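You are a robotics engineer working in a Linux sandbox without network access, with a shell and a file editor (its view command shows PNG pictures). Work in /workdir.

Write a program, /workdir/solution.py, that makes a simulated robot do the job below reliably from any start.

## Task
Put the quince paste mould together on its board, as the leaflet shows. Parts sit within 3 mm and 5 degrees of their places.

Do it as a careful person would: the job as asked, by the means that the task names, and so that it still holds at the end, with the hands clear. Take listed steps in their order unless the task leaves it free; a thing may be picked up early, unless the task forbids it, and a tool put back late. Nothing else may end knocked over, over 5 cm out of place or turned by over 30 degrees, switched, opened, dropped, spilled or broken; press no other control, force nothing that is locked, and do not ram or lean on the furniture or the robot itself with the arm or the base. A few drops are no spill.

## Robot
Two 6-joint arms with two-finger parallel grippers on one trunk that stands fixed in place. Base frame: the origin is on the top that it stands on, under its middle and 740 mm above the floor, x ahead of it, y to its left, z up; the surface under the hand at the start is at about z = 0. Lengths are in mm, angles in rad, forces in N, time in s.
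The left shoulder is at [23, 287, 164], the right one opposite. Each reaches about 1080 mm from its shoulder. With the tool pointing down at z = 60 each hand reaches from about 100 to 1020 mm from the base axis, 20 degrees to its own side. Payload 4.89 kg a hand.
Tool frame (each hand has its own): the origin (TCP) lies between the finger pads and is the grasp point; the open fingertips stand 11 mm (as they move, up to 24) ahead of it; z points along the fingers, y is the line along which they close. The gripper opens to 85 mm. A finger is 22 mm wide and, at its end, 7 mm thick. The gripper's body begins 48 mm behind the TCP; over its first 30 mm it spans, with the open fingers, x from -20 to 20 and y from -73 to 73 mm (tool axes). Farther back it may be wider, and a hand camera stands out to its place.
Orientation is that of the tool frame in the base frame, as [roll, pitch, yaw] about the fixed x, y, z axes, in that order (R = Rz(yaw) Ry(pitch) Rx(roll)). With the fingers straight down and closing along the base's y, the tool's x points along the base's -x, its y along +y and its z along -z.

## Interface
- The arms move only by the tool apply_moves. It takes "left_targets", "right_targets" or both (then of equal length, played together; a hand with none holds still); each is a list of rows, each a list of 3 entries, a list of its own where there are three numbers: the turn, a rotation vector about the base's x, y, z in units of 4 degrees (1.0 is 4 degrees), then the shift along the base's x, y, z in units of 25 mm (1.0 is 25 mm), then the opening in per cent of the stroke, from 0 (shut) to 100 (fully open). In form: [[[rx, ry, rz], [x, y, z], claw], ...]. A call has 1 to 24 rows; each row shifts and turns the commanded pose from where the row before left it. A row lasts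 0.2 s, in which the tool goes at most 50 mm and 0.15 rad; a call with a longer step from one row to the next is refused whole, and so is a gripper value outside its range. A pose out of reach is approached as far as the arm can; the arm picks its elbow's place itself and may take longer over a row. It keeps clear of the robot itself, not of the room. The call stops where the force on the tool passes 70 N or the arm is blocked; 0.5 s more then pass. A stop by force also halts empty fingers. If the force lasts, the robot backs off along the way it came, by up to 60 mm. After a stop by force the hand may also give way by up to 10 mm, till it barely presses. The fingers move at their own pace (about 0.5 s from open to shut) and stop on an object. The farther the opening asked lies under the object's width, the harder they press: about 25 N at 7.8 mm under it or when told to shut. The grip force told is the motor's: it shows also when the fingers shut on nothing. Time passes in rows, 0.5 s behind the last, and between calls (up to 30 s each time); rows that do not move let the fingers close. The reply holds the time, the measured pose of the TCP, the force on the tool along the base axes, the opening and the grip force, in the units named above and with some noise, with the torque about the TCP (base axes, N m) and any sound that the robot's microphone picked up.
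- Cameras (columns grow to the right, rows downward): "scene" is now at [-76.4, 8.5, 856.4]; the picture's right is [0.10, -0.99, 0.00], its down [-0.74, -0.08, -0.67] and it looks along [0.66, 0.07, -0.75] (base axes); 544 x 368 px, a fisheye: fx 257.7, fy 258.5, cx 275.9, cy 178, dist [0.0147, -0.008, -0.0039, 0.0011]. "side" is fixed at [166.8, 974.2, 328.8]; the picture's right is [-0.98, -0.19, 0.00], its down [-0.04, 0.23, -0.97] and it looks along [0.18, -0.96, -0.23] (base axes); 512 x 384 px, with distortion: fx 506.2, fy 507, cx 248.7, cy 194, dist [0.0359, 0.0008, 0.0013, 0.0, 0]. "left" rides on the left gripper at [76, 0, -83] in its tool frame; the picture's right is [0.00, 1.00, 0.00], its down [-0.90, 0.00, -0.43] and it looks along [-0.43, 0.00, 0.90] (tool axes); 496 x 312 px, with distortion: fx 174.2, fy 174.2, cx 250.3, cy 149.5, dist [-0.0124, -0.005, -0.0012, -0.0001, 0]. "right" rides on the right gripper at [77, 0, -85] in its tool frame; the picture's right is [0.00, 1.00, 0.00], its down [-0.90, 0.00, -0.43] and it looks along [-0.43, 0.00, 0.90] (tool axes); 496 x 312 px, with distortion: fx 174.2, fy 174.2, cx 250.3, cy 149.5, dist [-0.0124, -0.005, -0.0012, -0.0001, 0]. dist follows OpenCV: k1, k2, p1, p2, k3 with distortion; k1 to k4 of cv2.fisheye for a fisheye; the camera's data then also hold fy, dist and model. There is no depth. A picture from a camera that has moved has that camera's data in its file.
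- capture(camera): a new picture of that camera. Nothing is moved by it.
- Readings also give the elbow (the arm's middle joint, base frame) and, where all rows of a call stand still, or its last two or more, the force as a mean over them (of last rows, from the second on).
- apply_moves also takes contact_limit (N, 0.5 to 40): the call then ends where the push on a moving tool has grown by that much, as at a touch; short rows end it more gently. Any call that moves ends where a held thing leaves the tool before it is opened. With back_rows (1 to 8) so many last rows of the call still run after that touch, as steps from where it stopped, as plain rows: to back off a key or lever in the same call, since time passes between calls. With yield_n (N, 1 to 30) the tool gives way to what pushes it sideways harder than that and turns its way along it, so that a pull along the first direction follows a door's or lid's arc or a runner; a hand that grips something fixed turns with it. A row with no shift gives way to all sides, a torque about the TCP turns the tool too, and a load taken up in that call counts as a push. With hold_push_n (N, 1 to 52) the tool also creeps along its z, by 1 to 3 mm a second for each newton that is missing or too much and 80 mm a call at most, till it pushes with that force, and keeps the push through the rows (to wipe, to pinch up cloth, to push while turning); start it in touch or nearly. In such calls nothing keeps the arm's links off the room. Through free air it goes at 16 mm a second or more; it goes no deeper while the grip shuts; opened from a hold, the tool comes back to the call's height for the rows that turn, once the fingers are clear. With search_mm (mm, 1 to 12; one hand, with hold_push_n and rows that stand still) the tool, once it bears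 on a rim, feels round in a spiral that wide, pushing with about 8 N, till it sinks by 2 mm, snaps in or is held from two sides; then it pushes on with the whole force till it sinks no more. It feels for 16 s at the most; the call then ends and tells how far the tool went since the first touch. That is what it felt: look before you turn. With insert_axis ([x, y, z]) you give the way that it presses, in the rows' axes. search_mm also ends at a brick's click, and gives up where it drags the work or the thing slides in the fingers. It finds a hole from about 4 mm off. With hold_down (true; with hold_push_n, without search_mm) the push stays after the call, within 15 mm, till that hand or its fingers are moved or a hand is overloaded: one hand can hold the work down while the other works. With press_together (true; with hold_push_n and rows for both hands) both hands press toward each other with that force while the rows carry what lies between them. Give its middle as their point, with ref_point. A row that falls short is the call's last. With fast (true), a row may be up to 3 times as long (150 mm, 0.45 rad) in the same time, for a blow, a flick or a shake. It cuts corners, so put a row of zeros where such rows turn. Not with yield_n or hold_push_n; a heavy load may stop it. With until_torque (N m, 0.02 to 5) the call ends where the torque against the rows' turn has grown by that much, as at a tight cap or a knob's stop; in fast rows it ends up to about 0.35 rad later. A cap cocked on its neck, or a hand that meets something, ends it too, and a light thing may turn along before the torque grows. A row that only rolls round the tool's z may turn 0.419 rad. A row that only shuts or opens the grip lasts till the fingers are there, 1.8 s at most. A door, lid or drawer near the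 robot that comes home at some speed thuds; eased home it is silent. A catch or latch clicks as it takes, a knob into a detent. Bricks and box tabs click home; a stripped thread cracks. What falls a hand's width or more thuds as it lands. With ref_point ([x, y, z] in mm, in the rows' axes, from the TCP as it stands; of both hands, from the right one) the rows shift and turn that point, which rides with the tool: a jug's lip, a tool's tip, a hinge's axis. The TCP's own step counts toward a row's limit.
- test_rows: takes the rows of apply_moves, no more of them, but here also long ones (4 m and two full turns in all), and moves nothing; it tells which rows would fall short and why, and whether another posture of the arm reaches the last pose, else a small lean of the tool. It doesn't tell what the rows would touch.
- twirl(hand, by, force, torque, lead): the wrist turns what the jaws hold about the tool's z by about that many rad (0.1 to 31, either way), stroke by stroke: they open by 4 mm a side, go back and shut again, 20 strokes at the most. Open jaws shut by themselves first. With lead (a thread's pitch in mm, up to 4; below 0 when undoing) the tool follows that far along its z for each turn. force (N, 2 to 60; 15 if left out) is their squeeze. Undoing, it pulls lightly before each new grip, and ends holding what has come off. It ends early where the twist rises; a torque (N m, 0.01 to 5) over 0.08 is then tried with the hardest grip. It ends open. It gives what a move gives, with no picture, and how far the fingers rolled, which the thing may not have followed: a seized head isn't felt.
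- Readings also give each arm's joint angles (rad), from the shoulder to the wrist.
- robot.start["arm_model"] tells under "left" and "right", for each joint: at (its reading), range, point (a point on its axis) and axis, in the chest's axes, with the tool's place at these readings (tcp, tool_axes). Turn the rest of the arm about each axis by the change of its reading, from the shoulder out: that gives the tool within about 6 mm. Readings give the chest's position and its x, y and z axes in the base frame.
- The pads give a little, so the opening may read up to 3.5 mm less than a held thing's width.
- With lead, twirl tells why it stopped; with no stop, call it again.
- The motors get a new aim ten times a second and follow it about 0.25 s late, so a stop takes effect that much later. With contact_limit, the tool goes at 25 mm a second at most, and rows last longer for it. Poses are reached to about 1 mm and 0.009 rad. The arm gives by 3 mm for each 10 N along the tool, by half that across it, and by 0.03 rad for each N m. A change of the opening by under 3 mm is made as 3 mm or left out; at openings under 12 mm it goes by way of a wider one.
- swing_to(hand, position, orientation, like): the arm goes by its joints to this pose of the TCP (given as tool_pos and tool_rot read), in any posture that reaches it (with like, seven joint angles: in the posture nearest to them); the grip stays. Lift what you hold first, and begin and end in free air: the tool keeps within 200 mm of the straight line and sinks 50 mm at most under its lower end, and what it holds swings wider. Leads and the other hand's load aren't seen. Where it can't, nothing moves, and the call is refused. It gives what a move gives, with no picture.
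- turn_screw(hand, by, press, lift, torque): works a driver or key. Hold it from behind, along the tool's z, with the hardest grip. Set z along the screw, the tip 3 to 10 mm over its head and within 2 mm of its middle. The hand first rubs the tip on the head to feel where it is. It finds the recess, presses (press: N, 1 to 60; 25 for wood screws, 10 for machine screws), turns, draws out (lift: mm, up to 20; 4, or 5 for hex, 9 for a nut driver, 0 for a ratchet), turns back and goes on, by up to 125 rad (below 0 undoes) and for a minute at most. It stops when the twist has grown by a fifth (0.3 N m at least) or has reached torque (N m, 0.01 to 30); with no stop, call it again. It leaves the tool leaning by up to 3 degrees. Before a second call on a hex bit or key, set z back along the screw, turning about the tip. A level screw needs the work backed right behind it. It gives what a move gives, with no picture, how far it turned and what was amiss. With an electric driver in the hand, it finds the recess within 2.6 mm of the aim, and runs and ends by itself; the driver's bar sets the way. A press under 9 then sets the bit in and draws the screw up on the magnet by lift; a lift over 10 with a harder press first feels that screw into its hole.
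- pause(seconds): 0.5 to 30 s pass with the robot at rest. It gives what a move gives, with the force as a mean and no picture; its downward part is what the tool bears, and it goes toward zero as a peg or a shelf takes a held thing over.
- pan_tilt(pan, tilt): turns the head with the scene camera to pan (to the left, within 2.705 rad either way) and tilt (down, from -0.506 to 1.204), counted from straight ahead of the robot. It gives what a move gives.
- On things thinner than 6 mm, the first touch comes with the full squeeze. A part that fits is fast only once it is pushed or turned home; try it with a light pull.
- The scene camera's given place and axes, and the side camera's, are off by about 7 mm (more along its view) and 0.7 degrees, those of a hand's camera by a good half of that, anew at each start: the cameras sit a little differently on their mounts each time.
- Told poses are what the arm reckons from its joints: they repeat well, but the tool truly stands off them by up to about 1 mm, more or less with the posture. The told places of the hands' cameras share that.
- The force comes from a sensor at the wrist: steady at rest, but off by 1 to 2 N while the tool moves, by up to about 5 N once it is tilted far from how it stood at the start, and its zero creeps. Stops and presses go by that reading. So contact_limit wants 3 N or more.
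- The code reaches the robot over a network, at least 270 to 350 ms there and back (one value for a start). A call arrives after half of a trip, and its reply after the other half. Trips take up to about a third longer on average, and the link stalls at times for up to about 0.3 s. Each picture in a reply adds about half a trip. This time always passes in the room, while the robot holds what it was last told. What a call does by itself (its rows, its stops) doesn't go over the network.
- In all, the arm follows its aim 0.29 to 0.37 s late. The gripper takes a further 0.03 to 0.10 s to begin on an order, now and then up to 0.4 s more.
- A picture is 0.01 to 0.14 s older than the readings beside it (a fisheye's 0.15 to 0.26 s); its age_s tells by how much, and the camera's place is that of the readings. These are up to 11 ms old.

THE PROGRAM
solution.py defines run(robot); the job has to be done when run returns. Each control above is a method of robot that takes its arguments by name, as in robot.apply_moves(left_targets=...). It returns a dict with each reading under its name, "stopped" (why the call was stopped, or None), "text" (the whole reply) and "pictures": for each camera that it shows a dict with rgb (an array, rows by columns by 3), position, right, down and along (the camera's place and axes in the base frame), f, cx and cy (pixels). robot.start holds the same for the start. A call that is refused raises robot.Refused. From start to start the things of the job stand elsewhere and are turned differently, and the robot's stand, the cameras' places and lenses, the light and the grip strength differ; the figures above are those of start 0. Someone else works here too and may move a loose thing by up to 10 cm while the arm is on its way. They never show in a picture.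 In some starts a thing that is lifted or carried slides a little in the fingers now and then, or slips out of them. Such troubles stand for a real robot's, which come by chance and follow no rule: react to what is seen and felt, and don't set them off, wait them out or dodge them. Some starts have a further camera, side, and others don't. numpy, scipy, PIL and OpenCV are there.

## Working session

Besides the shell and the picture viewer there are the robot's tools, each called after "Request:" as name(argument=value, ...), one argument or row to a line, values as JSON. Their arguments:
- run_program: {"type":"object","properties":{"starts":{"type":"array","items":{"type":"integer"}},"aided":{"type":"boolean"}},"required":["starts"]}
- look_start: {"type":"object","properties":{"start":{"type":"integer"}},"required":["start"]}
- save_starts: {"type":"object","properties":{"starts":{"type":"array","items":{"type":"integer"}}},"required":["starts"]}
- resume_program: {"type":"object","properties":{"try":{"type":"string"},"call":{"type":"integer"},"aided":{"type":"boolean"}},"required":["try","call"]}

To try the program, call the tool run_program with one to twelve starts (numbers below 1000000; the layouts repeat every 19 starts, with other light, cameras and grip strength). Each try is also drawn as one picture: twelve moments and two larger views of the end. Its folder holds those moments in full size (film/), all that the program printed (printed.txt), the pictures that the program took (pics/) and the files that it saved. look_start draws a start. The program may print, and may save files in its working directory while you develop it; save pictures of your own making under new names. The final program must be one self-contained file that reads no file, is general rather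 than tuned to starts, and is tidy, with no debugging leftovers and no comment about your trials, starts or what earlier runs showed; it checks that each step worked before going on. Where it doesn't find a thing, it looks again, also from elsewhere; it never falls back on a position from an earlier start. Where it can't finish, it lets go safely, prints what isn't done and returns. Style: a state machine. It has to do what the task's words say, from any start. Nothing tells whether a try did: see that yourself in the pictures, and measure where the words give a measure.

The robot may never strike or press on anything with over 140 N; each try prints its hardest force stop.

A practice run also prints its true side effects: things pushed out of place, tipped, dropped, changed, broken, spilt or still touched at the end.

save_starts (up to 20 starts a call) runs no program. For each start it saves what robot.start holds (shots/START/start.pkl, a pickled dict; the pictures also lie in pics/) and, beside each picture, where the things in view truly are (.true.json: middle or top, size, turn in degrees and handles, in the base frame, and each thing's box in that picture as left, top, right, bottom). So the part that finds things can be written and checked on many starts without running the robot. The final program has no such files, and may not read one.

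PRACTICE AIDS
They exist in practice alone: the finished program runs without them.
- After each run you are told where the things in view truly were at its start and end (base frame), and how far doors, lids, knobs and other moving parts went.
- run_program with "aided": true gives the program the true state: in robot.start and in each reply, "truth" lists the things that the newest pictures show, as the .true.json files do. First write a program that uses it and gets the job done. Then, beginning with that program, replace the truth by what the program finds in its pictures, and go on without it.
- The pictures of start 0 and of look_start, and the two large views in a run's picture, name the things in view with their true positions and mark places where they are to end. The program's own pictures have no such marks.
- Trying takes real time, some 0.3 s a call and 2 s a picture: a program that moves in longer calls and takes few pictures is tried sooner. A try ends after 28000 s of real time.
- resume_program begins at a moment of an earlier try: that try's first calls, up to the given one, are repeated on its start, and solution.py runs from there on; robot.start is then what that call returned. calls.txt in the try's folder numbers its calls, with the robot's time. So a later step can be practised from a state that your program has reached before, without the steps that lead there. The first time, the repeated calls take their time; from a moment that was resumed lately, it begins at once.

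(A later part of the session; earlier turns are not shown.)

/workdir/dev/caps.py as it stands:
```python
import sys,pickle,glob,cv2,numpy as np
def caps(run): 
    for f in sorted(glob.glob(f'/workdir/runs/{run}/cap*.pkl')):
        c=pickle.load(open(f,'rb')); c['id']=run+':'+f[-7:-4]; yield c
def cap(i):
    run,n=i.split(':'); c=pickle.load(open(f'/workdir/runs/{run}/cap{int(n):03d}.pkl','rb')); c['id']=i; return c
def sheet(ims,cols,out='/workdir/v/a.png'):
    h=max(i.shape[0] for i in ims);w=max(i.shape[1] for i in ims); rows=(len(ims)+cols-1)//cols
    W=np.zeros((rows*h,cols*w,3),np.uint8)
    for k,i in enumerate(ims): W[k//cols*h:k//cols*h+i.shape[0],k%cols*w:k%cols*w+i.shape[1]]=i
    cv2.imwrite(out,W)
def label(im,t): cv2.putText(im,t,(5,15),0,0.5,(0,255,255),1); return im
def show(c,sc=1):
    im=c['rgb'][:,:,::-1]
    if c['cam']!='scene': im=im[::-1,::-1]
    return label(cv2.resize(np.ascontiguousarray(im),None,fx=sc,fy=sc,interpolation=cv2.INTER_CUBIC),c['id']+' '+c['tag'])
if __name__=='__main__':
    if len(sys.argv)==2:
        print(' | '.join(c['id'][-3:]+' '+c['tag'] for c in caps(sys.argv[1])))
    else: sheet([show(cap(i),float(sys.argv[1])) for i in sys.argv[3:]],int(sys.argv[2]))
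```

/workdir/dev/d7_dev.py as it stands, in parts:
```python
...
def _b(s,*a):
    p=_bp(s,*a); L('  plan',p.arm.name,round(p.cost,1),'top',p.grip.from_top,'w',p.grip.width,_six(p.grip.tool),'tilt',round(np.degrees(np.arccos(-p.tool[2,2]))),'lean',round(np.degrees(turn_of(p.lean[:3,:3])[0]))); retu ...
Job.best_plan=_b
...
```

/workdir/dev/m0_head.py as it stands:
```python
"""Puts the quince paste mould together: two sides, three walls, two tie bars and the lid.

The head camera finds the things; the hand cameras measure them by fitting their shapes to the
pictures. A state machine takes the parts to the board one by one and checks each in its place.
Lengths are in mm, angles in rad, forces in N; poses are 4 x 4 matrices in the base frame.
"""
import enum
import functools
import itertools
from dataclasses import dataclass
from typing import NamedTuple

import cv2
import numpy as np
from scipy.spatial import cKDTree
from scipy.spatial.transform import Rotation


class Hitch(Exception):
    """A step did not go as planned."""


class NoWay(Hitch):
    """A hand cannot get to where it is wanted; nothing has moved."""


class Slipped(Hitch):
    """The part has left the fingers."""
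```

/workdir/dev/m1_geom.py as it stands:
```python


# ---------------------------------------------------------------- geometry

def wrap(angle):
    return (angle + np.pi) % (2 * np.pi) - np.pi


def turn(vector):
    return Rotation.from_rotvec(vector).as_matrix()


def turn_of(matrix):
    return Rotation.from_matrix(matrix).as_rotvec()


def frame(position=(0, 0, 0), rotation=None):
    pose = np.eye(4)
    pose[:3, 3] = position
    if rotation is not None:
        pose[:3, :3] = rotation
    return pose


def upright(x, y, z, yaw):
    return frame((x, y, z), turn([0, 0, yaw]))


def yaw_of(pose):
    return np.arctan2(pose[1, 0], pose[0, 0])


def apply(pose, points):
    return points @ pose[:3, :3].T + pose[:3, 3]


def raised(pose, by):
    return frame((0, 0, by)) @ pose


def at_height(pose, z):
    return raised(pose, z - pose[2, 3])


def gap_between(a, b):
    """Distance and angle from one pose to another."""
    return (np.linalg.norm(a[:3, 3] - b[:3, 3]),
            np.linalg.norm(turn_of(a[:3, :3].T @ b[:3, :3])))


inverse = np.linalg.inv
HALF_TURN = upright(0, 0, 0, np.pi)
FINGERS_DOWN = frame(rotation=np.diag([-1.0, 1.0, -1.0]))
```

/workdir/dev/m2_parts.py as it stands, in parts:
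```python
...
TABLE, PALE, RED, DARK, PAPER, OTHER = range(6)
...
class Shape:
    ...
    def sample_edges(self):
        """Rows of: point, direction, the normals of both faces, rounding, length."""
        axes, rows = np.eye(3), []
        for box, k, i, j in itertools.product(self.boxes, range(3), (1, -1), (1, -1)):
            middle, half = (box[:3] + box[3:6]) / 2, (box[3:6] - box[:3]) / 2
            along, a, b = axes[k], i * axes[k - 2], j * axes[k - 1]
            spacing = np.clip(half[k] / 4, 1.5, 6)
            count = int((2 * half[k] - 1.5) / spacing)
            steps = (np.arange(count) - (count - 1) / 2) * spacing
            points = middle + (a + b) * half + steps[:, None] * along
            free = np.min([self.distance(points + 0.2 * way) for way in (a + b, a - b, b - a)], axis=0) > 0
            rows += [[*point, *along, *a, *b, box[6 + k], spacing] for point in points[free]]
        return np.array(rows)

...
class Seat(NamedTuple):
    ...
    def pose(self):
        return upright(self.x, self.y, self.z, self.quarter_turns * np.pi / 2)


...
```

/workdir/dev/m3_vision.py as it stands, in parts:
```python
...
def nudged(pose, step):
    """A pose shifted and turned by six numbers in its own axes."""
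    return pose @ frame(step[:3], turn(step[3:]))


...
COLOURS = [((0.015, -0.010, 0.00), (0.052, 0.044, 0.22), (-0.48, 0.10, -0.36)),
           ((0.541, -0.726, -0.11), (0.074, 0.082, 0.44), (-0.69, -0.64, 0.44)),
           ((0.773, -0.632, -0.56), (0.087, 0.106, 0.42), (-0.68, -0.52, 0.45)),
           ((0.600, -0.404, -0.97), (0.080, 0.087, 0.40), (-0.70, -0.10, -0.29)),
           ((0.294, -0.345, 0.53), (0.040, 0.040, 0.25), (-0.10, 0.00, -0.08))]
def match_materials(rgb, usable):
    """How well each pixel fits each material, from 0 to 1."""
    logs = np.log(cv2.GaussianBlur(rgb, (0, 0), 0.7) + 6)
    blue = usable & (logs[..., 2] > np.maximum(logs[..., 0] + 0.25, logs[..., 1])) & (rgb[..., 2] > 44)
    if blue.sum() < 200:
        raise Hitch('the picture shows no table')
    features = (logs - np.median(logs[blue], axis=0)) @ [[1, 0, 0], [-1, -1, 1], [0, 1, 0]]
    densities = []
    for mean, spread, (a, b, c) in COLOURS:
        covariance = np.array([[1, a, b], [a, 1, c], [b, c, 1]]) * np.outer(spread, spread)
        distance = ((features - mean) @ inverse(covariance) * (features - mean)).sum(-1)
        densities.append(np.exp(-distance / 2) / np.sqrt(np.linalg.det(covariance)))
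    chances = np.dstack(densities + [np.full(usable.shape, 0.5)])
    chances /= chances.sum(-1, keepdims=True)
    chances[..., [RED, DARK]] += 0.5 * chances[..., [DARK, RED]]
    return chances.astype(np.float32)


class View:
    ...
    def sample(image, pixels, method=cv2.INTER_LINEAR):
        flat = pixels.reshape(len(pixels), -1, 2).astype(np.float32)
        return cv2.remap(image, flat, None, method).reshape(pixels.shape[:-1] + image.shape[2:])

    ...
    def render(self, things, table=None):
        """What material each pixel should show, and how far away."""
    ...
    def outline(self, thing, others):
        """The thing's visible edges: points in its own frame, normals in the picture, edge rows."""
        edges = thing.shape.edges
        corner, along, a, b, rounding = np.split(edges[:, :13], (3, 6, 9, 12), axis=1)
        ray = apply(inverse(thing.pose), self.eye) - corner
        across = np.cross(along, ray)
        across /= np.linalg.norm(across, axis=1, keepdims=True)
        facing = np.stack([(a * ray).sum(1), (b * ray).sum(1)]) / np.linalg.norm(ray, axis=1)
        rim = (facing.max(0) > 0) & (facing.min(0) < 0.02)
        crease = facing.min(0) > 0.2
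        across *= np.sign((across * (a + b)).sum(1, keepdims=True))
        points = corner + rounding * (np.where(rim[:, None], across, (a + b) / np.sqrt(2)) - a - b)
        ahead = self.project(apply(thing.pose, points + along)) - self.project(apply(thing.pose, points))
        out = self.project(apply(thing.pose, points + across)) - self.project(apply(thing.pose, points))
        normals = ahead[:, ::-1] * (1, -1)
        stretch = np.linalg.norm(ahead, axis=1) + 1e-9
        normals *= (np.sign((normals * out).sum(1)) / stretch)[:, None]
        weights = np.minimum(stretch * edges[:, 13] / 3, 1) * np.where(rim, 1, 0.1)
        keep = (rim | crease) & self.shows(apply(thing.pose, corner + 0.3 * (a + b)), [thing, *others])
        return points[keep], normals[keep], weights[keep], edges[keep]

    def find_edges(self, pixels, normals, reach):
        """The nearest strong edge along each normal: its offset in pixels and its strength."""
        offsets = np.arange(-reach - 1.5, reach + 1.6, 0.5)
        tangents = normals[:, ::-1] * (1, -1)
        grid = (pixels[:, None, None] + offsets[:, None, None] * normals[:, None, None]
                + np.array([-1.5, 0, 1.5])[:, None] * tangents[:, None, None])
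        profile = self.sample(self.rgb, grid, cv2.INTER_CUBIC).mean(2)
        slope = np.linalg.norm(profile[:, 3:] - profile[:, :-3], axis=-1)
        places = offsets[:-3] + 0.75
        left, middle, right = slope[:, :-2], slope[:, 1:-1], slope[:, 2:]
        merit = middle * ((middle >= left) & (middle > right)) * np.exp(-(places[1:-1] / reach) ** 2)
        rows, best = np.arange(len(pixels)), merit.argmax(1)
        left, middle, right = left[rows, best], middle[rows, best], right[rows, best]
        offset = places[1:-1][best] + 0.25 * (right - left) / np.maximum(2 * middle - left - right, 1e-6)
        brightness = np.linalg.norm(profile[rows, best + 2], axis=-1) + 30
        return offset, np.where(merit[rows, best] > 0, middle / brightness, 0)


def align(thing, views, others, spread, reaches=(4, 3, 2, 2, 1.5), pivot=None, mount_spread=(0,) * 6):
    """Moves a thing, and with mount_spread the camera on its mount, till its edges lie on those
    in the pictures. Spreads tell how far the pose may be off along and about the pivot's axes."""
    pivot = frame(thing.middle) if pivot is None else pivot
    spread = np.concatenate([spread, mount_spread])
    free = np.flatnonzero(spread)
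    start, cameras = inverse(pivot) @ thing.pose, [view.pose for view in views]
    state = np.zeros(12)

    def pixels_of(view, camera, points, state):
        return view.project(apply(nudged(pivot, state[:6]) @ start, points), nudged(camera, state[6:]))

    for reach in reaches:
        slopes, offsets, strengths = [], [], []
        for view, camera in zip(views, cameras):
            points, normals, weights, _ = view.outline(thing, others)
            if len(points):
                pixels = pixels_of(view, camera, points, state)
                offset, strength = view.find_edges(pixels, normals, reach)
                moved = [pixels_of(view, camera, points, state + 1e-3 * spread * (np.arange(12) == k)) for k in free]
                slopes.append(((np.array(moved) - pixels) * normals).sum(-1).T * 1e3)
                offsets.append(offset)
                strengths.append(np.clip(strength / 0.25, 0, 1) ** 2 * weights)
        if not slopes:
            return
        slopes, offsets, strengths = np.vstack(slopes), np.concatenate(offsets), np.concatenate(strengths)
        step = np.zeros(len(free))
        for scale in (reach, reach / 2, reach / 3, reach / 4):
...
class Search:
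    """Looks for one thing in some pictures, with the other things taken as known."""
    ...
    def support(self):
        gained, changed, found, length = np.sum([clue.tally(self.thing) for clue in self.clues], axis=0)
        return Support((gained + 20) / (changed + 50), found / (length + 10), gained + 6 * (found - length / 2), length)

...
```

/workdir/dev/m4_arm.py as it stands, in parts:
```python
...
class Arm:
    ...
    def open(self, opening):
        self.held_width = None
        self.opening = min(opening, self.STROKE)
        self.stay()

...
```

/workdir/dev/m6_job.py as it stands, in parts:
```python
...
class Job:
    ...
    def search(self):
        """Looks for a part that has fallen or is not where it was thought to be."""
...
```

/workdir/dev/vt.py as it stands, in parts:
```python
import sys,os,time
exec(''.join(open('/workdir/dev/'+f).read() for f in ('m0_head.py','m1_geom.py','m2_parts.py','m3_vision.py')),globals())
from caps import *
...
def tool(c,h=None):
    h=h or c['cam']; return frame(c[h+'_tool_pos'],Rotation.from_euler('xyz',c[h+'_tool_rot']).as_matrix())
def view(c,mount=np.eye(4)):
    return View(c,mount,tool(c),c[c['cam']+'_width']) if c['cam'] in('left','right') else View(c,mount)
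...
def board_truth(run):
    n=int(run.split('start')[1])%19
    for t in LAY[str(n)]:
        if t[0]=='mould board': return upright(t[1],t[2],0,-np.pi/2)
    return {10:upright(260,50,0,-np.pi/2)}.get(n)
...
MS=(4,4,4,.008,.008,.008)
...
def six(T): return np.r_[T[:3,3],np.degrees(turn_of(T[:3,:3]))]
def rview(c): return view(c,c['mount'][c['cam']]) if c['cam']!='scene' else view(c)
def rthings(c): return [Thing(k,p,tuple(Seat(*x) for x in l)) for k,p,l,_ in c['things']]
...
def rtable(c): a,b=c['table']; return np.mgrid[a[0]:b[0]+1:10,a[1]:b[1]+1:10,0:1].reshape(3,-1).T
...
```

```bash
cd /workdir/dev; python3 - <<'E'
import re
s=open('m2_parts.py').read()
s=s.replace('"""Rows of: point, direction, the normals of both faces, rounding, length."""','"""Rows of: point, direction, the normals of both faces, rounding, length, material."""')
s=s.replace("rows += [[*point, *along, *a, *b, box[6 + k], spacing] for point in points[free]]","rows += [[*point, *along, *a, *b, box[6 + k], spacing, box[9]] for point in points[free]]")
open('m2_parts.py','w').write(s)
s=open('m3_vision.py').read()
s=s.replace('''"""The thing's visible edges: points in its own frame, normals in the picture, edge rows."""''','''"""The thing's visible edges: points in its own frame, normals in the picture, weights, materials."""''')
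s=s.replace("return points[keep], normals[keep], weights[keep], edges[keep]","return points[keep], normals[keep], weights[keep], edges[keep, 14].astype(int)")
s=s.replace('''        return offset, np.where(merit[rows, best] > 0, middle / brightness, 0)
''','''        return offset, np.where(merit[rows, best] > 0, middle / brightness, 0)

    def find_borders(self, pixels, normals, reach, materials, things):
        """The same for edges that should have another material beyond them: coarser, but surer."""
        offsets, rows = np.arange(-reach - 2, reach + 2.1), np.arange(len(pixels))
        grid = pixels[:, None] + offsets[:, None] * normals[:, None]
        beyond = self.sample(self.render(things)[0].astype(np.uint8), pixels + 2 * normals, cv2.INTER_NEAREST)
        profile = self.sample(self.matches, grid)[rows, :, materials] - 0.35
        sums = np.cumsum(profile * self.sample(self.open, grid, cv2.INTER_NEAREST), axis=1)
        best = sums.argmax(1)
        step = sums[rows, best] - np.maximum(sums[rows, np.maximum(best - 3, 0)], sums[:, -1])
        return offsets[best] + 0.5, step / 3 * (beyond != materials)
''')
s=s.replace('''            points, normals, weights, _ = view.outline(thing, others)
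            if len(points):
                pixels = pixels_of(view, camera, points, state)
                offset, strength = view.find_edges(pixels, normals, reach)
''','''            points, normals, weights, materials = view.outline(thing, others)
            if len(points):
                pixels = pixels_of(view, camera, points, state)
                offset, strength = (view.find_edges(pixels, normals, reach) if reach < 5 else
                                    view.find_borders(pixels, normals, reach, materials, [thing, *others]))
''')
open('m3_vision.py','w').write(s)
s=open('d7_dev.py').read()
s=s.replace("np.arccos(-p.tool[2,2])","np.arccos(np.clip(-p.tool[2,2],-1,1))")
open('d7_dev.py','w').write(s)
E
cat > t12.py <<'E'
from vt import *
import glob,re
def groups():
    for r in sorted(glob.glob('/workdir/runs/01[89]*')):
        run=r.split('/')[-1]; ns=[]
        for l in open(r+'/log.txt'):
            m=re.search(r'cap (\d+) ',l)
            if m: ns.append(int(m[1]))
            if l.split()[1].isupper(): ns=[]
            if ' mount ' in l: yield run,ns,l.split()[2]
if __name__=='__main__':
  rng=np.random.default_rng(0)
  for run,ns,h in groups():
    cs=[cap(f'{run}:{n}') for n in ns]; things=rthings(cs[0]); b=[t for t in things if t.kind=='board'][0]; oth=[t for t in things if t is not b]
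    if len(b.load) and run[-2:] in('41','45','49'): continue
    vs=[view(c) for c in cs]; p0=b.pose.copy(); out=[]; t=time.time()
    for k in range(6):
        for v in vs: v.pose=v.told
        b.pose=nudged(p0,rng.normal(size=6)*(7,7,0,0,0,.03)*(k>0))
        align(b,vs,oth,(10,10,0,0,0,.06),eval(sys.argv[1]),mount_spread=MS)
        s=Search(b,vs,oth,rtable(cs[0])).support(); out.append((s.colours,s.edges,six(inverse(vs[0].told)@vs[0].pose),b.pose[:2,3]))
    best=max(out,key=lambda o:o[1])
    print(run,h,len(vs),' '.join(f'{o[1]:.2f}' for o in out),f'c={best[0]:.2f}',best[2],best[3],f'{(time.time()-t)/6:.1f}s')
E
python3 t12.py "(20,14,10,6,3,2,2,1.5)"
```

```text
018_start40 left 6 0.90 0.90 0.90 0.90 0.90 0.90 c=0.94 [-3.39  0.99 -1.04 -0.06  0.3   0.07] [309.67  -0.6 ] 0.5s
018_start40 right 6 0.85 0.85 0.85 0.85 0.85 0.85 c=0.82 [-1.55  0.62  1.52 -0.38 -0.13 -0.09] [310.28   0.71] 0.8s
019_start38 left 6 0.90 0.90 0.90 0.90 0.90 0.90 c=0.94 [ 1.1  -1.84 -1.39  0.18  0.13  0.13] [360.38  50.72] 0.5s
019_start38 right 6 0.88 0.88 0.88 0.88 0.88 0.88 c=0.92 [-0.05  3.2   7.92  0.02  0.13 -0.14] [360.03  51.03] 0.6s
019_start41 left 6 0.92 0.92 0.92 0.92 0.92 0.92 c=0.94 [-4.98  0.43 -3.56 -0.23 -0.38  0.21] [308.67  -0.34] 0.5s
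019_start41 right 6 0.89 0.89 0.89 0.89 0.89 0.89 c=0.96 [ 1.89  3.45 -1.92 -0.19 -0.37 -0.3 ] [309.73  -0.44] 0.6s
019_start42 left 6 0.92 0.92 0.92 0.92 0.92 0.92 c=0.95 [ 0.33 -0.82 -0.9   0.28  0.67 -0.02] [309.53 -50.21] 0.7s
019_start43 left 6 0.89 0.89 0.89 0.89 0.89 0.89 c=0.95 [ 4.43  2.27 -7.83 -0.47  0.21 -0.16] [361.26 -98.81] 0.7s
019_start43 right 6 0.85 0.85 0.85 0.85 0.85 0.85 c=0.89 [ 0.07  5.06  7.13 -0.36 -0.05 -0.26] [359.14 -99.72] 0.9s
019_start44 left 6 0.50 0.50 0.50 0.51 0.50 0.51 c=0.74 [ 0.27 11.72 -5.17  1.34  0.79 -2.87] [208.71  -1.43] 0.7s
019_start45 left 6 0.88 0.88 0.88 0.88 0.88 0.88 c=0.94 [-5.33  3.03 -6.42  0.13  0.03 -0.12] [310.51  -0.6 ] 0.6s
019_start45 right 6 0.90 0.90 0.90 0.90 0.90 0.90 c=0.94 [ 0.22  4.31 -2.37  0.42  0.49 -0.43] [310.08   0.37] 0.6s
019_start46 left 6 0.87 0.87 0.87 0.87 0.87 0.87 c=0.95 [1.72 0.16 1.01 0.21 0.31 0.33] [360.67 -51.36] 0.6s
019_start48 left 6 0.90 0.89 0.90 0.89 0.89 0.90 c=0.95 [-2.01 -0.5  -6.76  0.3   0.03 -0.05] [259.26  50.92] 0.7s
019_start48 right 6 0.86 0.86 0.86 0.86 0.86 0.86 c=0.84 [ 1.08  1.98 -4.91 -0.29 -0.07  0.1 ] [260.15  50.47] 1.1s
019_start49 left 6 0.89 0.89 0.89 0.89 0.89 0.89 c=0.95 [ 0.81  2.61 -6.64 -0.07  0.69 -0.18] [259.    49.81] 0.7s
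019_start49 right 6 0.87 0.87 0.87 0.87 0.87 0.87 c=0.96 [ 2.84  4.09  1.53  0.29 -0.07 -0.16] [259.98  50.17] 0.7s
019_start51 left 6 0.88 0.88 0.88 0.88 0.88 0.88 c=0.95 [ 1.79 -0.4   7.23  0.31  0.13 -0.26] [ 310.46 -100.91] 0.7s
019_start51 right 6 0.85 0.86 0.86 0.86 0.86 0.86 c=0.88 [ 1.76  0.76  3.   -0.43  0.08  0.1 ] [ 310.21 -100.11] 1.0s
```

```bash
cd /workdir/dev; cat > t13.py <<'E'
from vt import *
ims=[]
for i in sys.argv[1:]:
    c=cap(i); v=rview(c)
    ims.append(label(np.ascontiguousarray(c['rgb'][:,:,::-1]),i))
    pal=np.array([(200,100,0),(120,220,255),(0,0,220),(60,60,60),(255,255,255),(0,160,0)],np.float32)
    m=v.matches/v.matches.sum(-1,keepdims=True)
    ims.append((m@pal*v.open[...,None]).astype(np.uint8))
sheet(ims,4)
E
python3 t13.py 019_start44:1 019_start44:2 019_start44:3 019_start44:4 019_start44:5 019_start44:6
```

```text
(no output)
```

View /workdir/v/a.png

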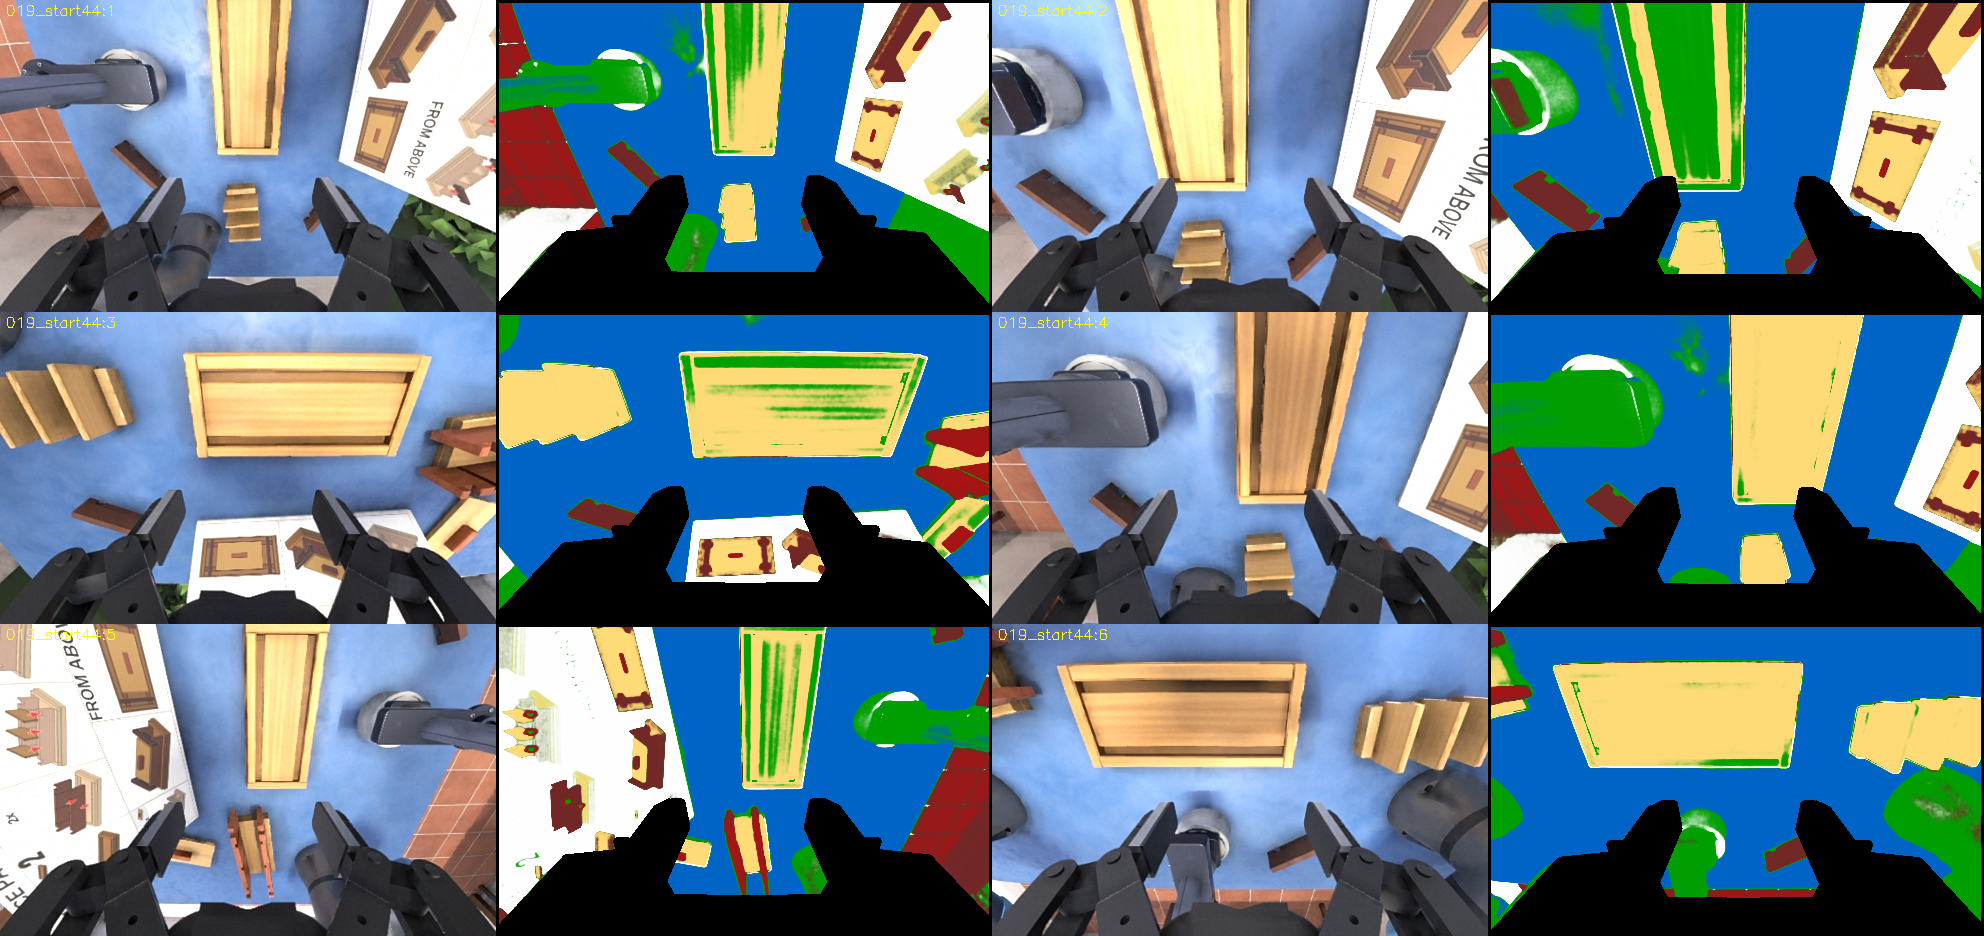

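```bash
cd /workdir/dev; cat > t14.py <<'E'
from t12 import *
rows=[]
for run,ns,h in groups():
    cs=[cap(f'{run}:{n}') for n in ns]; things=rthings(cs[0]); b=[t for t in things if t.kind=='board'][0]
    if len(b.load): continue
    b.pose=board_truth(run); 
    for c in cs:
        v=view(c); m=cv2.erode((v.render([b])[0]==PALE).astype(np.uint8),np.ones((21,21)))*v.open
        logs=np.log(cv2.GaussianBlur(v.rgb,(0,0),.7)+6); blue=(v.open>0)&(logs[...,2]>np.maximum(logs[...,0]+.25,logs[...,1]))&(v.rgb[...,2]>44)
        f=(logs-np.median(logs[blue],axis=0))@[[1,0,0],[-1,-1,1],[0,1,0]]
        rows.append(np.c_[v.rgb[m>0],f[m>0],v.matches[m>0][:,PALE],np.full((m>0).sum(),int(run[-2:]))][::5])
R=np.vstack(rows)
for lo in range(40,256,15):
    s=(R[:,1]>=lo)&(R[:,1]<lo+15)
    if s.sum()>20: print(lo,s.sum(),R[s].mean(0)[:7],R[s].std(0)[3:6],np.percentile(R[s,0],[5,50,95]))
E
python3 t14.py
```

```text
Traceback (most recent call last):
  File "/workdir/dev/t14.py", line 8, in <module>
    v=view(c); m=cv2.erode((v.render([b])[0]==PALE).astype(np.uint8),np.ones((21,21)))*v.open
                            ~~~~~~~~^^^^^
  File "<string>", line 340, in render
  File "<string>", line 62, in apply
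TypeError: 'NoneType' object is not subscriptable
```

```bash
cd /workdir/dev; sed -i 's/b.pose=board_truth(run); /b.pose=board_truth(run)\n    if b.pose is None: continue/' t14.py; python3 t14.py
```

```text
40 5319 [71.23 47.55 25.04  0.63 -0.82 -0.79  0.91] [0.06 0.12 0.16] [58. 71. 84.]
55 6721 [89.47 62.33 36.    0.61 -0.78 -0.58  0.97] [0.05 0.11 0.14] [ 77.  89. 102.]
70 9444 [107.53  77.88  48.42   0.58  -0.74  -0.37   0.99] [0.03 0.08 0.13] [ 96. 108. 119.]
85 17046 [126.07  92.39  58.59   0.58  -0.73  -0.22   0.99] [0.02 0.06 0.11] [115. 126. 137.]
100 20992 [144.93 107.11  68.4    0.57  -0.73  -0.1    1.  ] [0.02 0.05 0.11] [134. 145. 157.]
115 22005 [162.37 121.88  78.34   0.56  -0.72   0.02   1.  ] [0.02 0.05 0.11] [151. 162. 174.]
130 23156 [180.8  137.28  88.8    0.55  -0.72   0.13   1.  ] [0.02 0.05 0.11] [168. 181. 194.]
145 27450 [200.19 152.29  98.62   0.55  -0.72   0.23   1.  ] [0.02 0.04 0.12] [187. 201. 213.]
160 28996 [217.78 166.68 108.9    0.55  -0.72   0.31   1.  ] [0.02 0.03 0.11] [206. 217. 232.]
175 22056 [233.31 181.5  122.35   0.54  -0.69   0.35   1.  ] [0.02 0.03 0.09] [222. 232. 249.]
190 13193 [246.14 195.98 134.83   0.51  -0.68   0.39   1.  ] [0.03 0.04 0.08] [233. 247. 255.]
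205 4837 [253.26 210.55 143.14   0.45  -0.68   0.4    0.99] [0.04 0.04 0.07] [241. 255. 255.]
220 2596 [254.03 226.62 150.63   0.37  -0.7    0.41   0.81] [0.03 0.04 0.05] [251. 255. 255.]
235 1551 [254.58 241.29 159.97   0.3   -0.7    0.43   0.19] [0.02 0.03 0.03] [253. 255. 255.]
250 1811 [254.68 253.96 176.01   0.24  -0.66   0.45   0.01] [0.01 0.04 0.01] [253. 255. 255.]
```

```bash
cd /workdir/dev; python3 - <<'E'
s=open('m3_vision.py').read()
s=s.replace('''    densities = []
''','''    glare = (rgb[..., 0] > 245) & (rgb[..., 1] > 205) & (features[..., 1] < -0.5)
    features[glare] = COLOURS[PALE][0]
    densities = []
''')
open('m3_vision.py','w').write(s)
E
python3 t12.py "(20,14,10,6,3,2,2,1.5)" | grep -E "44|41|45"; cd ..;  grep -E "HITCH|lowered|search_mm" runs/019_start{42,43,44,46,48,38,51}/log.txt | cut -c1-330
```

```text
019_start41 left 6 0.92 0.92 0.92 0.92 0.92 0.92 c=0.94 [-4.98  0.43 -3.56 -0.23 -0.38  0.21] [308.67  -0.34] 0.7s
019_start41 right 6 0.89 0.89 0.89 0.89 0.89 0.89 c=0.96 [ 1.89  3.45 -1.92 -0.19 -0.37 -0.3 ] [309.73  -0.44] 0.7s
019_start44 left 6 0.91 0.91 0.91 0.91 0.91 0.91 c=0.95 [-0.21  3.01  5.13  0.13  0.39 -0.23] [209.84   0.66] 0.7s
019_start45 left 6 0.88 0.88 0.88 0.88 0.88 0.88 c=0.94 [-5.34  3.03 -6.42  0.13  0.03 -0.12] [310.51  -0.6 ] 0.7s
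019_start45 right 6 0.90 0.90 0.90 0.90 0.90 0.90 c=0.94 [ 0.22  4.31 -2.37  0.42  0.49 -0.43] [310.08   0.37] 0.7s
runs/019_start42/log.txt:109   move {'hold_push_n': 12, 'insert_axis': [0, 0, -1], 'search_mm': 3} stopped in row 3 (left hand): it sank and bears again, or is held from two sides; the commanded pose is now the measured one [351.  -48.9  81. ] [0.3, -0.9, 2.7] 11.9 clock: 108.9 left_tool_pos: [351.0, -48.9, 81.0] left_tool_rot: 
runs/019_start42/log.txt:109   lowered side True [-2.7 -0.7 -1.4] slid 2.0
runs/019_start42/log.txt:180   move {'hold_push_n': 12, 'insert_axis': [0, 0, -1], 'search_mm': 3} None [270.5 -46.8  84.2] [-7.5, 0.9, 9.4] 11.9 clock: 180.0 left_tool_pos: [270.5, -46.8, 84.2] left_tool_rot: [-3.128, 0.005, 1.587] left_ft_force: [-7.5, 0.9, 9.4] left_mean force: [-1.11, -0.67, 6.75] left_moment: [0.0, 0.38, -0
runs/019_start42/log.txt:180   lowered side True [ 1.9 -1.1 -1.4] slid 5.2
runs/019_start42/log.txt:223 HITCH Hitch('no hand can take the wall') ['choose:1014', '_b:1499', 'best_plan:1355']
runs/019_start42/log.txt:282 HITCH Hitch('no hand can take the wall') ['choose:1014', '_b:1499', 'best_plan:1355']
runs/019_start43/log.txt:103   lowered side True [-0.  -0.2  0. ] slid -0.4
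runs/019_start43/log.txt:154   move {'hold_push_n': 12, 'insert_axis': [0, 0, -1], 'search_mm': 3} stopped in row 3 (left hand): it sank and bears again, or is held from two sides; the commanded pose is now the measured one [401.3 -99.1  80.4] [-0.6, 0.4, 1.8] 12.0 clock: 153.5 left_tool_pos: [401.3, -99.1, 80.4] left_tool_rot: 
runs/019_start43/log.txt:154   lowered side True [ 0.3 -0.8  0.1] slid -0.1
runs/019_start43/log.txt:203   lowered wall True [-0.   1.  -0.8] slid -0.4
runs/019_start43/log.txt:297   lowered wall True [ 0.8 -0.4 -0.4] slid -0.9
runs/019_start43/log.txt:345   lowered wall True [-0.4 -0.4  0.2] slid -1.0
runs/019_start43/log.txt:394   lowered bar True [-0.2 -0.2  0.3] slid -0.6
runs/019_start43/log.txt:441   lowered bar True [-0.3  0.2 -0.1] slid -0.2
runs/019_start43/log.txt:514   move {'hold_push_n': 12, 'insert_axis': [0, 0, -1], 'search_mm': 3} None [ 365.6 -100.5  132.1] [0.0, 0.1, 6.4] 15.9 clock: 513.6 left_tool_pos: [365.6, -100.5, 132.1] left_tool_rot: [3.131, 0.012, 1.588] left_ft_force: [0.0, 0.1, 6.4] left_mean force: [-1.25, 1.22, 7.27] left_moment: [-0.05, -0.45
runs/019_start43/log.txt:514   lowered lid False [-3.9 -0.3  5.8] slid -0.1
runs/019_start43/log.txt:540   move {'hold_push_n': 12, 'insert_axis': [0, 0, -1], 'search_mm': 3} None [ 366.2 -101.3  131.7] [-0.4, 1.7, 5.5] 15.9 clock: 540.0 left_tool_pos: [366.2, -101.3, 131.7] left_tool_rot: [3.135, 0.009, 1.575] left_ft_force: [-0.4, 1.7, 5.5] left_mean force: [-1.16, 1.58, 7.02] left_moment: [-0.11, -0.
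runs/019_start43/log.txt:540   lowered lid False [-3.6 -0.7  5.6] slid -0.2
runs/019_start43/log.txt:567   move {'hold_push_n': 12, 'insert_axis': [0, 0, -1], 'search_mm': 3} None [ 365.9 -101.1  131.7] [0.4, 2.5, 7.2] 15.9 clock: 566.6 left_tool_pos: [365.9, -101.1, 131.7] left_tool_rot: [3.138, 0.007, 1.583] left_ft_force: [0.4, 2.5, 7.2] left_mean force: [-1.13, 1.48, 7.31] left_moment: [-0.13, -0.39
runs/019_start43/log.txt:567   lowered lid False [-3.3 -0.9  5.8] slid -0.3
runs/019_start43/log.txt:569 HITCH Hitch('the lid does not go in') ['insert:1099']
runs/019_start44/log.txt:112   move {'hold_push_n': 12, 'insert_axis': [0, 0, -1], 'search_mm': 3} stopped in row 3 (left hand): it sank and bears again, or is held from two sides; the commanded pose is now the measured one [169.    0.2  79.8] [-0.5, -0.4, -0.6] 11.9 clock: 111.5 left_tool_pos: [169.0, 0.2, 79.8] left_tool_rot: 
runs/019_start44/log.txt:112   lowered side True [-1.7 -0.5 -0.9] slid 0.2
runs/019_start44/log.txt:175   move {'hold_push_n': 12, 'insert_axis': [0, 0, -1], 'search_mm': 3} None [251.1  49.6  75.1] [1.1, -2.7, 4.6] 11.9 clock: 174.6 left_tool_pos: [251.1, 49.6, 75.1] left_tool_rot: [3.135, 0.002, 1.6] left_ft_force: [1.1, -2.7, 4.6] left_mean force: [-1.13, 0.0, 6.61] left_moment: [0.04, -0.11, 0.32] 
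runs/019_start44/log.txt:175   lowered side True [ 0.4  0.5 -5.1] slid -0.2
runs/019_start46/log.txt:107   lowered side True [ 0.3  0.  -1.1] slid 0.5
runs/019_start46/log.txt:168   move {'hold_push_n': 12, 'insert_axis': [0, 0, -1], 'search_mm': 3} stopped in row 3 (left hand): it sank and bears again, or is held from two sides; the commanded pose is now the measured one [317.2 -50.8  80.8] [-0.2, 0.3, 2.1] 12.1 clock: 167.9 left_tool_pos: [317.2, -50.8, 80.8] left_tool_rot: 
runs/019_start46/log.txt:168   lowered side True [0.1 0.2 0.1] slid 0.3
runs/019_start46/log.txt:217   lowered wall True [ 0.4 -0.6  0.8] slid -0.9
runs/019_start46/log.txt:283   move {'hold_push_n': 12, 'insert_axis': [0, 0, -1], 'search_mm': 3} None [ 363.1 -130.7   79.4] [-7.9, 1.7, 8.2] 8.1 clock: 283.2 left_tool_pos: [363.1, -130.7, 79.4] left_tool_rot: [-3.14, -0.002, 3.124] left_ft_force: [-7.9, 1.7, 8.2] left_mean force: [-1.28, -0.15, 6.3] left_moment: [0.07, 0.02,
runs/019_start46/log.txt:283   lowered wall True [ 2.2  1.9 -3.2] slid 0.2
runs/019_start46/log.txt:350   move {'hold_push_n': 12, 'insert_axis': [0, 0, -1], 'search_mm': 3} None [366.1  30.   85.7] [-7.7, 2.2, 9.7] 8.1 clock: 350.2 left_tool_pos: [366.1, 30.0, 85.7] left_tool_rot: [-3.14, 0.001, 3.129] left_ft_force: [-7.7, 2.2, 9.7] left_mean force: [-1.24, -0.31, 7.94] left_moment: [-0.05, 0.07, 0.0
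runs/019_start46/log.txt:350   lowered wall True [ 2.9  1.5 -2.3] slid 5.5
runs/019_start46/log.txt:396   lowered bar True [ 0.1  0.2 -1.3] slid 1.3
runs/019_start46/log.txt:442   lowered bar True [-0.5 -0.2 -0.1] slid -0.2
runs/019_start46/log.txt:481 HITCH Slipped('the left hand has lost its part') ['insert:1085', 'travel:1394', 'go:718', 'play:713', 'send:699', 'check_hold:692']
runs/019_start48/log.txt:98   move {'hold_push_n': 12, 'insert_axis': [0, 0, -1], 'search_mm': 3} stopped in row 3 (left hand): it sank and bears again, or is held from two sides; the commanded pose is now the measured one [301.9  51.2  80.6] [0.2, -0.4, 0.9] 12.0 clock: 98.1 left_tool_pos: [301.9, 51.2, 80.6] left_tool_rot: [3.
runs/019_start48/log.txt:98   lowered side True [ 1.4 -0.2 -2.7] slid 2.8
runs/019_start48/log.txt:144   lowered side True [-1.  -0.6 -0.5] slid -0.2
runs/019_start48/log.txt:197   lowered wall True [ 0.7 -0.2 -1.6] slid -0.4
runs/019_start48/log.txt:245   lowered wall True [ 0.5 -0.6 -1.1] slid -0.5
runs/019_start48/log.txt:295   lowered wall True [ 0.5 -0.7 -0.9] slid -0.7
runs/019_start48/log.txt:341   lowered bar True [ 0.2 -0.2 -1. ] slid 1.0
runs/019_start48/log.txt:441   lowered bar True [-0.4  0.1 -0.9] slid 1.2
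runs/019_start48/log.txt:526   move {'hold_push_n': 12, 'insert_axis': [0, 0, -1], 'search_mm': 3} None [264.6  48.7 130.5] [0.3, 1.9, 5.3] 16.1 clock: 526.5 left_tool_pos: [264.6, 48.7, 130.5] left_tool_rot: [3.131, -0.009, 1.594] left_ft_force: [0.3, 1.9, 5.3] left_mean force: [-0.9, 0.29, 6.95] left_moment: [-0.04, -0.21, 0.1
runs/019_start48/log.txt:526   lowered lid False [3.  0.4 4.5] slid -0.3
runs/019_start48/log.txt:553   move {'hold_push_n': 12, 'insert_axis': [0, 0, -1], 'search_mm': 3} None [263.7  53.6 129.3] [-0.7, -2.4, 5.3] 16.1 clock: 553.4 left_tool_pos: [263.7, 53.6, 129.3] left_tool_rot: [3.132, -0.004, 1.592] left_ft_force: [-0.7, -2.4, 5.3] left_mean force: [-0.7, -0.14, 7.0] left_moment: [0.06, -0.19, 
runs/019_start48/log.txt:553   lowered lid False [-1.7 -0.5  4.5] slid -1.3
runs/019_start48/log.txt:580   move {'hold_push_n': 12, 'insert_axis': [0, 0, -1], 'search_mm': 3} None [265.   49.3 129.4] [-0.2, 4.9, 8.1] 16.1 clock: 580.1 left_tool_pos: [265.0, 49.3, 129.4] left_tool_rot: [3.135, -0.003, 1.62] left_ft_force: [-0.2, 4.9, 8.1] left_mean force: [-0.57, 0.08, 7.01] left_moment: [-0.09, -0.17, 0
runs/019_start48/log.txt:580   lowered lid False [2.7 0.9 5.3] slid -0.7
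runs/019_start48/log.txt:583 HITCH Hitch('the lid does not go in') ['insert:1099']
runs/019_start48/log.txt:665   lowered lid True [-0.1  0.8  0.5] slid -0.8
runs/019_start38/log.txt:105   lowered side True [-0.4 -0.3  0.7] slid 0.3
runs/019_start38/log.txt:210   lowered side True [ 0.4 -0.4 -0.1] slid 0.4
runs/019_start38/log.txt:259   lowered wall True [ 1.1 -1.  -0.2] slid -0.4
runs/019_start38/log.txt:309   lowered wall True [-0.2 -0.3 -0.6] slid -0.0
runs/019_start38/log.txt:360   lowered wall True [-0.2  0.2 -0.6] slid -0.9
runs/019_start51/log.txt:108   move {'hold_push_n': 12, 'insert_axis': [0, 0, -1], 'search_mm': 3} stopped in row 3 (left hand): it sank and bears again, or is held from two sides; the commanded pose is now the measured one [267.6 -99.8  79.7] [0.9, -0.9, 0.5] 12.0 clock: 108.1 left_tool_pos: [267.6, -99.8, 79.7] left_tool_rot: 
runs/019_start51/log.txt:108   lowered side True [ 1.5  0.1 -0.6] slid -0.1
runs/019_start51/log.txt:163   move {'hold_push_n': 12, 'insert_axis': [0, 0, -1], 'search_mm': 3} stopped in row 3 (left hand): it sank and bears again, or is held from two sides; the commanded pose is now the measured one [ 351.4 -100.1   82.1] [-0.1, -0.9, 1.1] 12.0 clock: 162.7 left_tool_pos: [351.4, -100.1, 82.1] left_tool_
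runs/019_start51/log.txt:163   lowered side True [2.4 0.3 0.8] slid 0.9
runs/019_start51/log.txt:230   move {'hold_push_n': 12, 'insert_axis': [0, 0, -1], 'search_mm': 3} None [ 308.8 -100.4   79.8] [-0.9, -7.5, 8.5] 8.0 clock: 230.1 left_tool_pos: [308.8, -100.4, 79.8] left_tool_rot: [-3.133, 0.003, -3.137] left_ft_force: [-0.9, -7.5, 8.5] left_mean force: [-1.07, -0.56, 6.64] left_moment: [0.0, 0.
runs/019_start51/log.txt:230   lowered wall True [ 1.4  0.1 -2.3] slid -0.4
```

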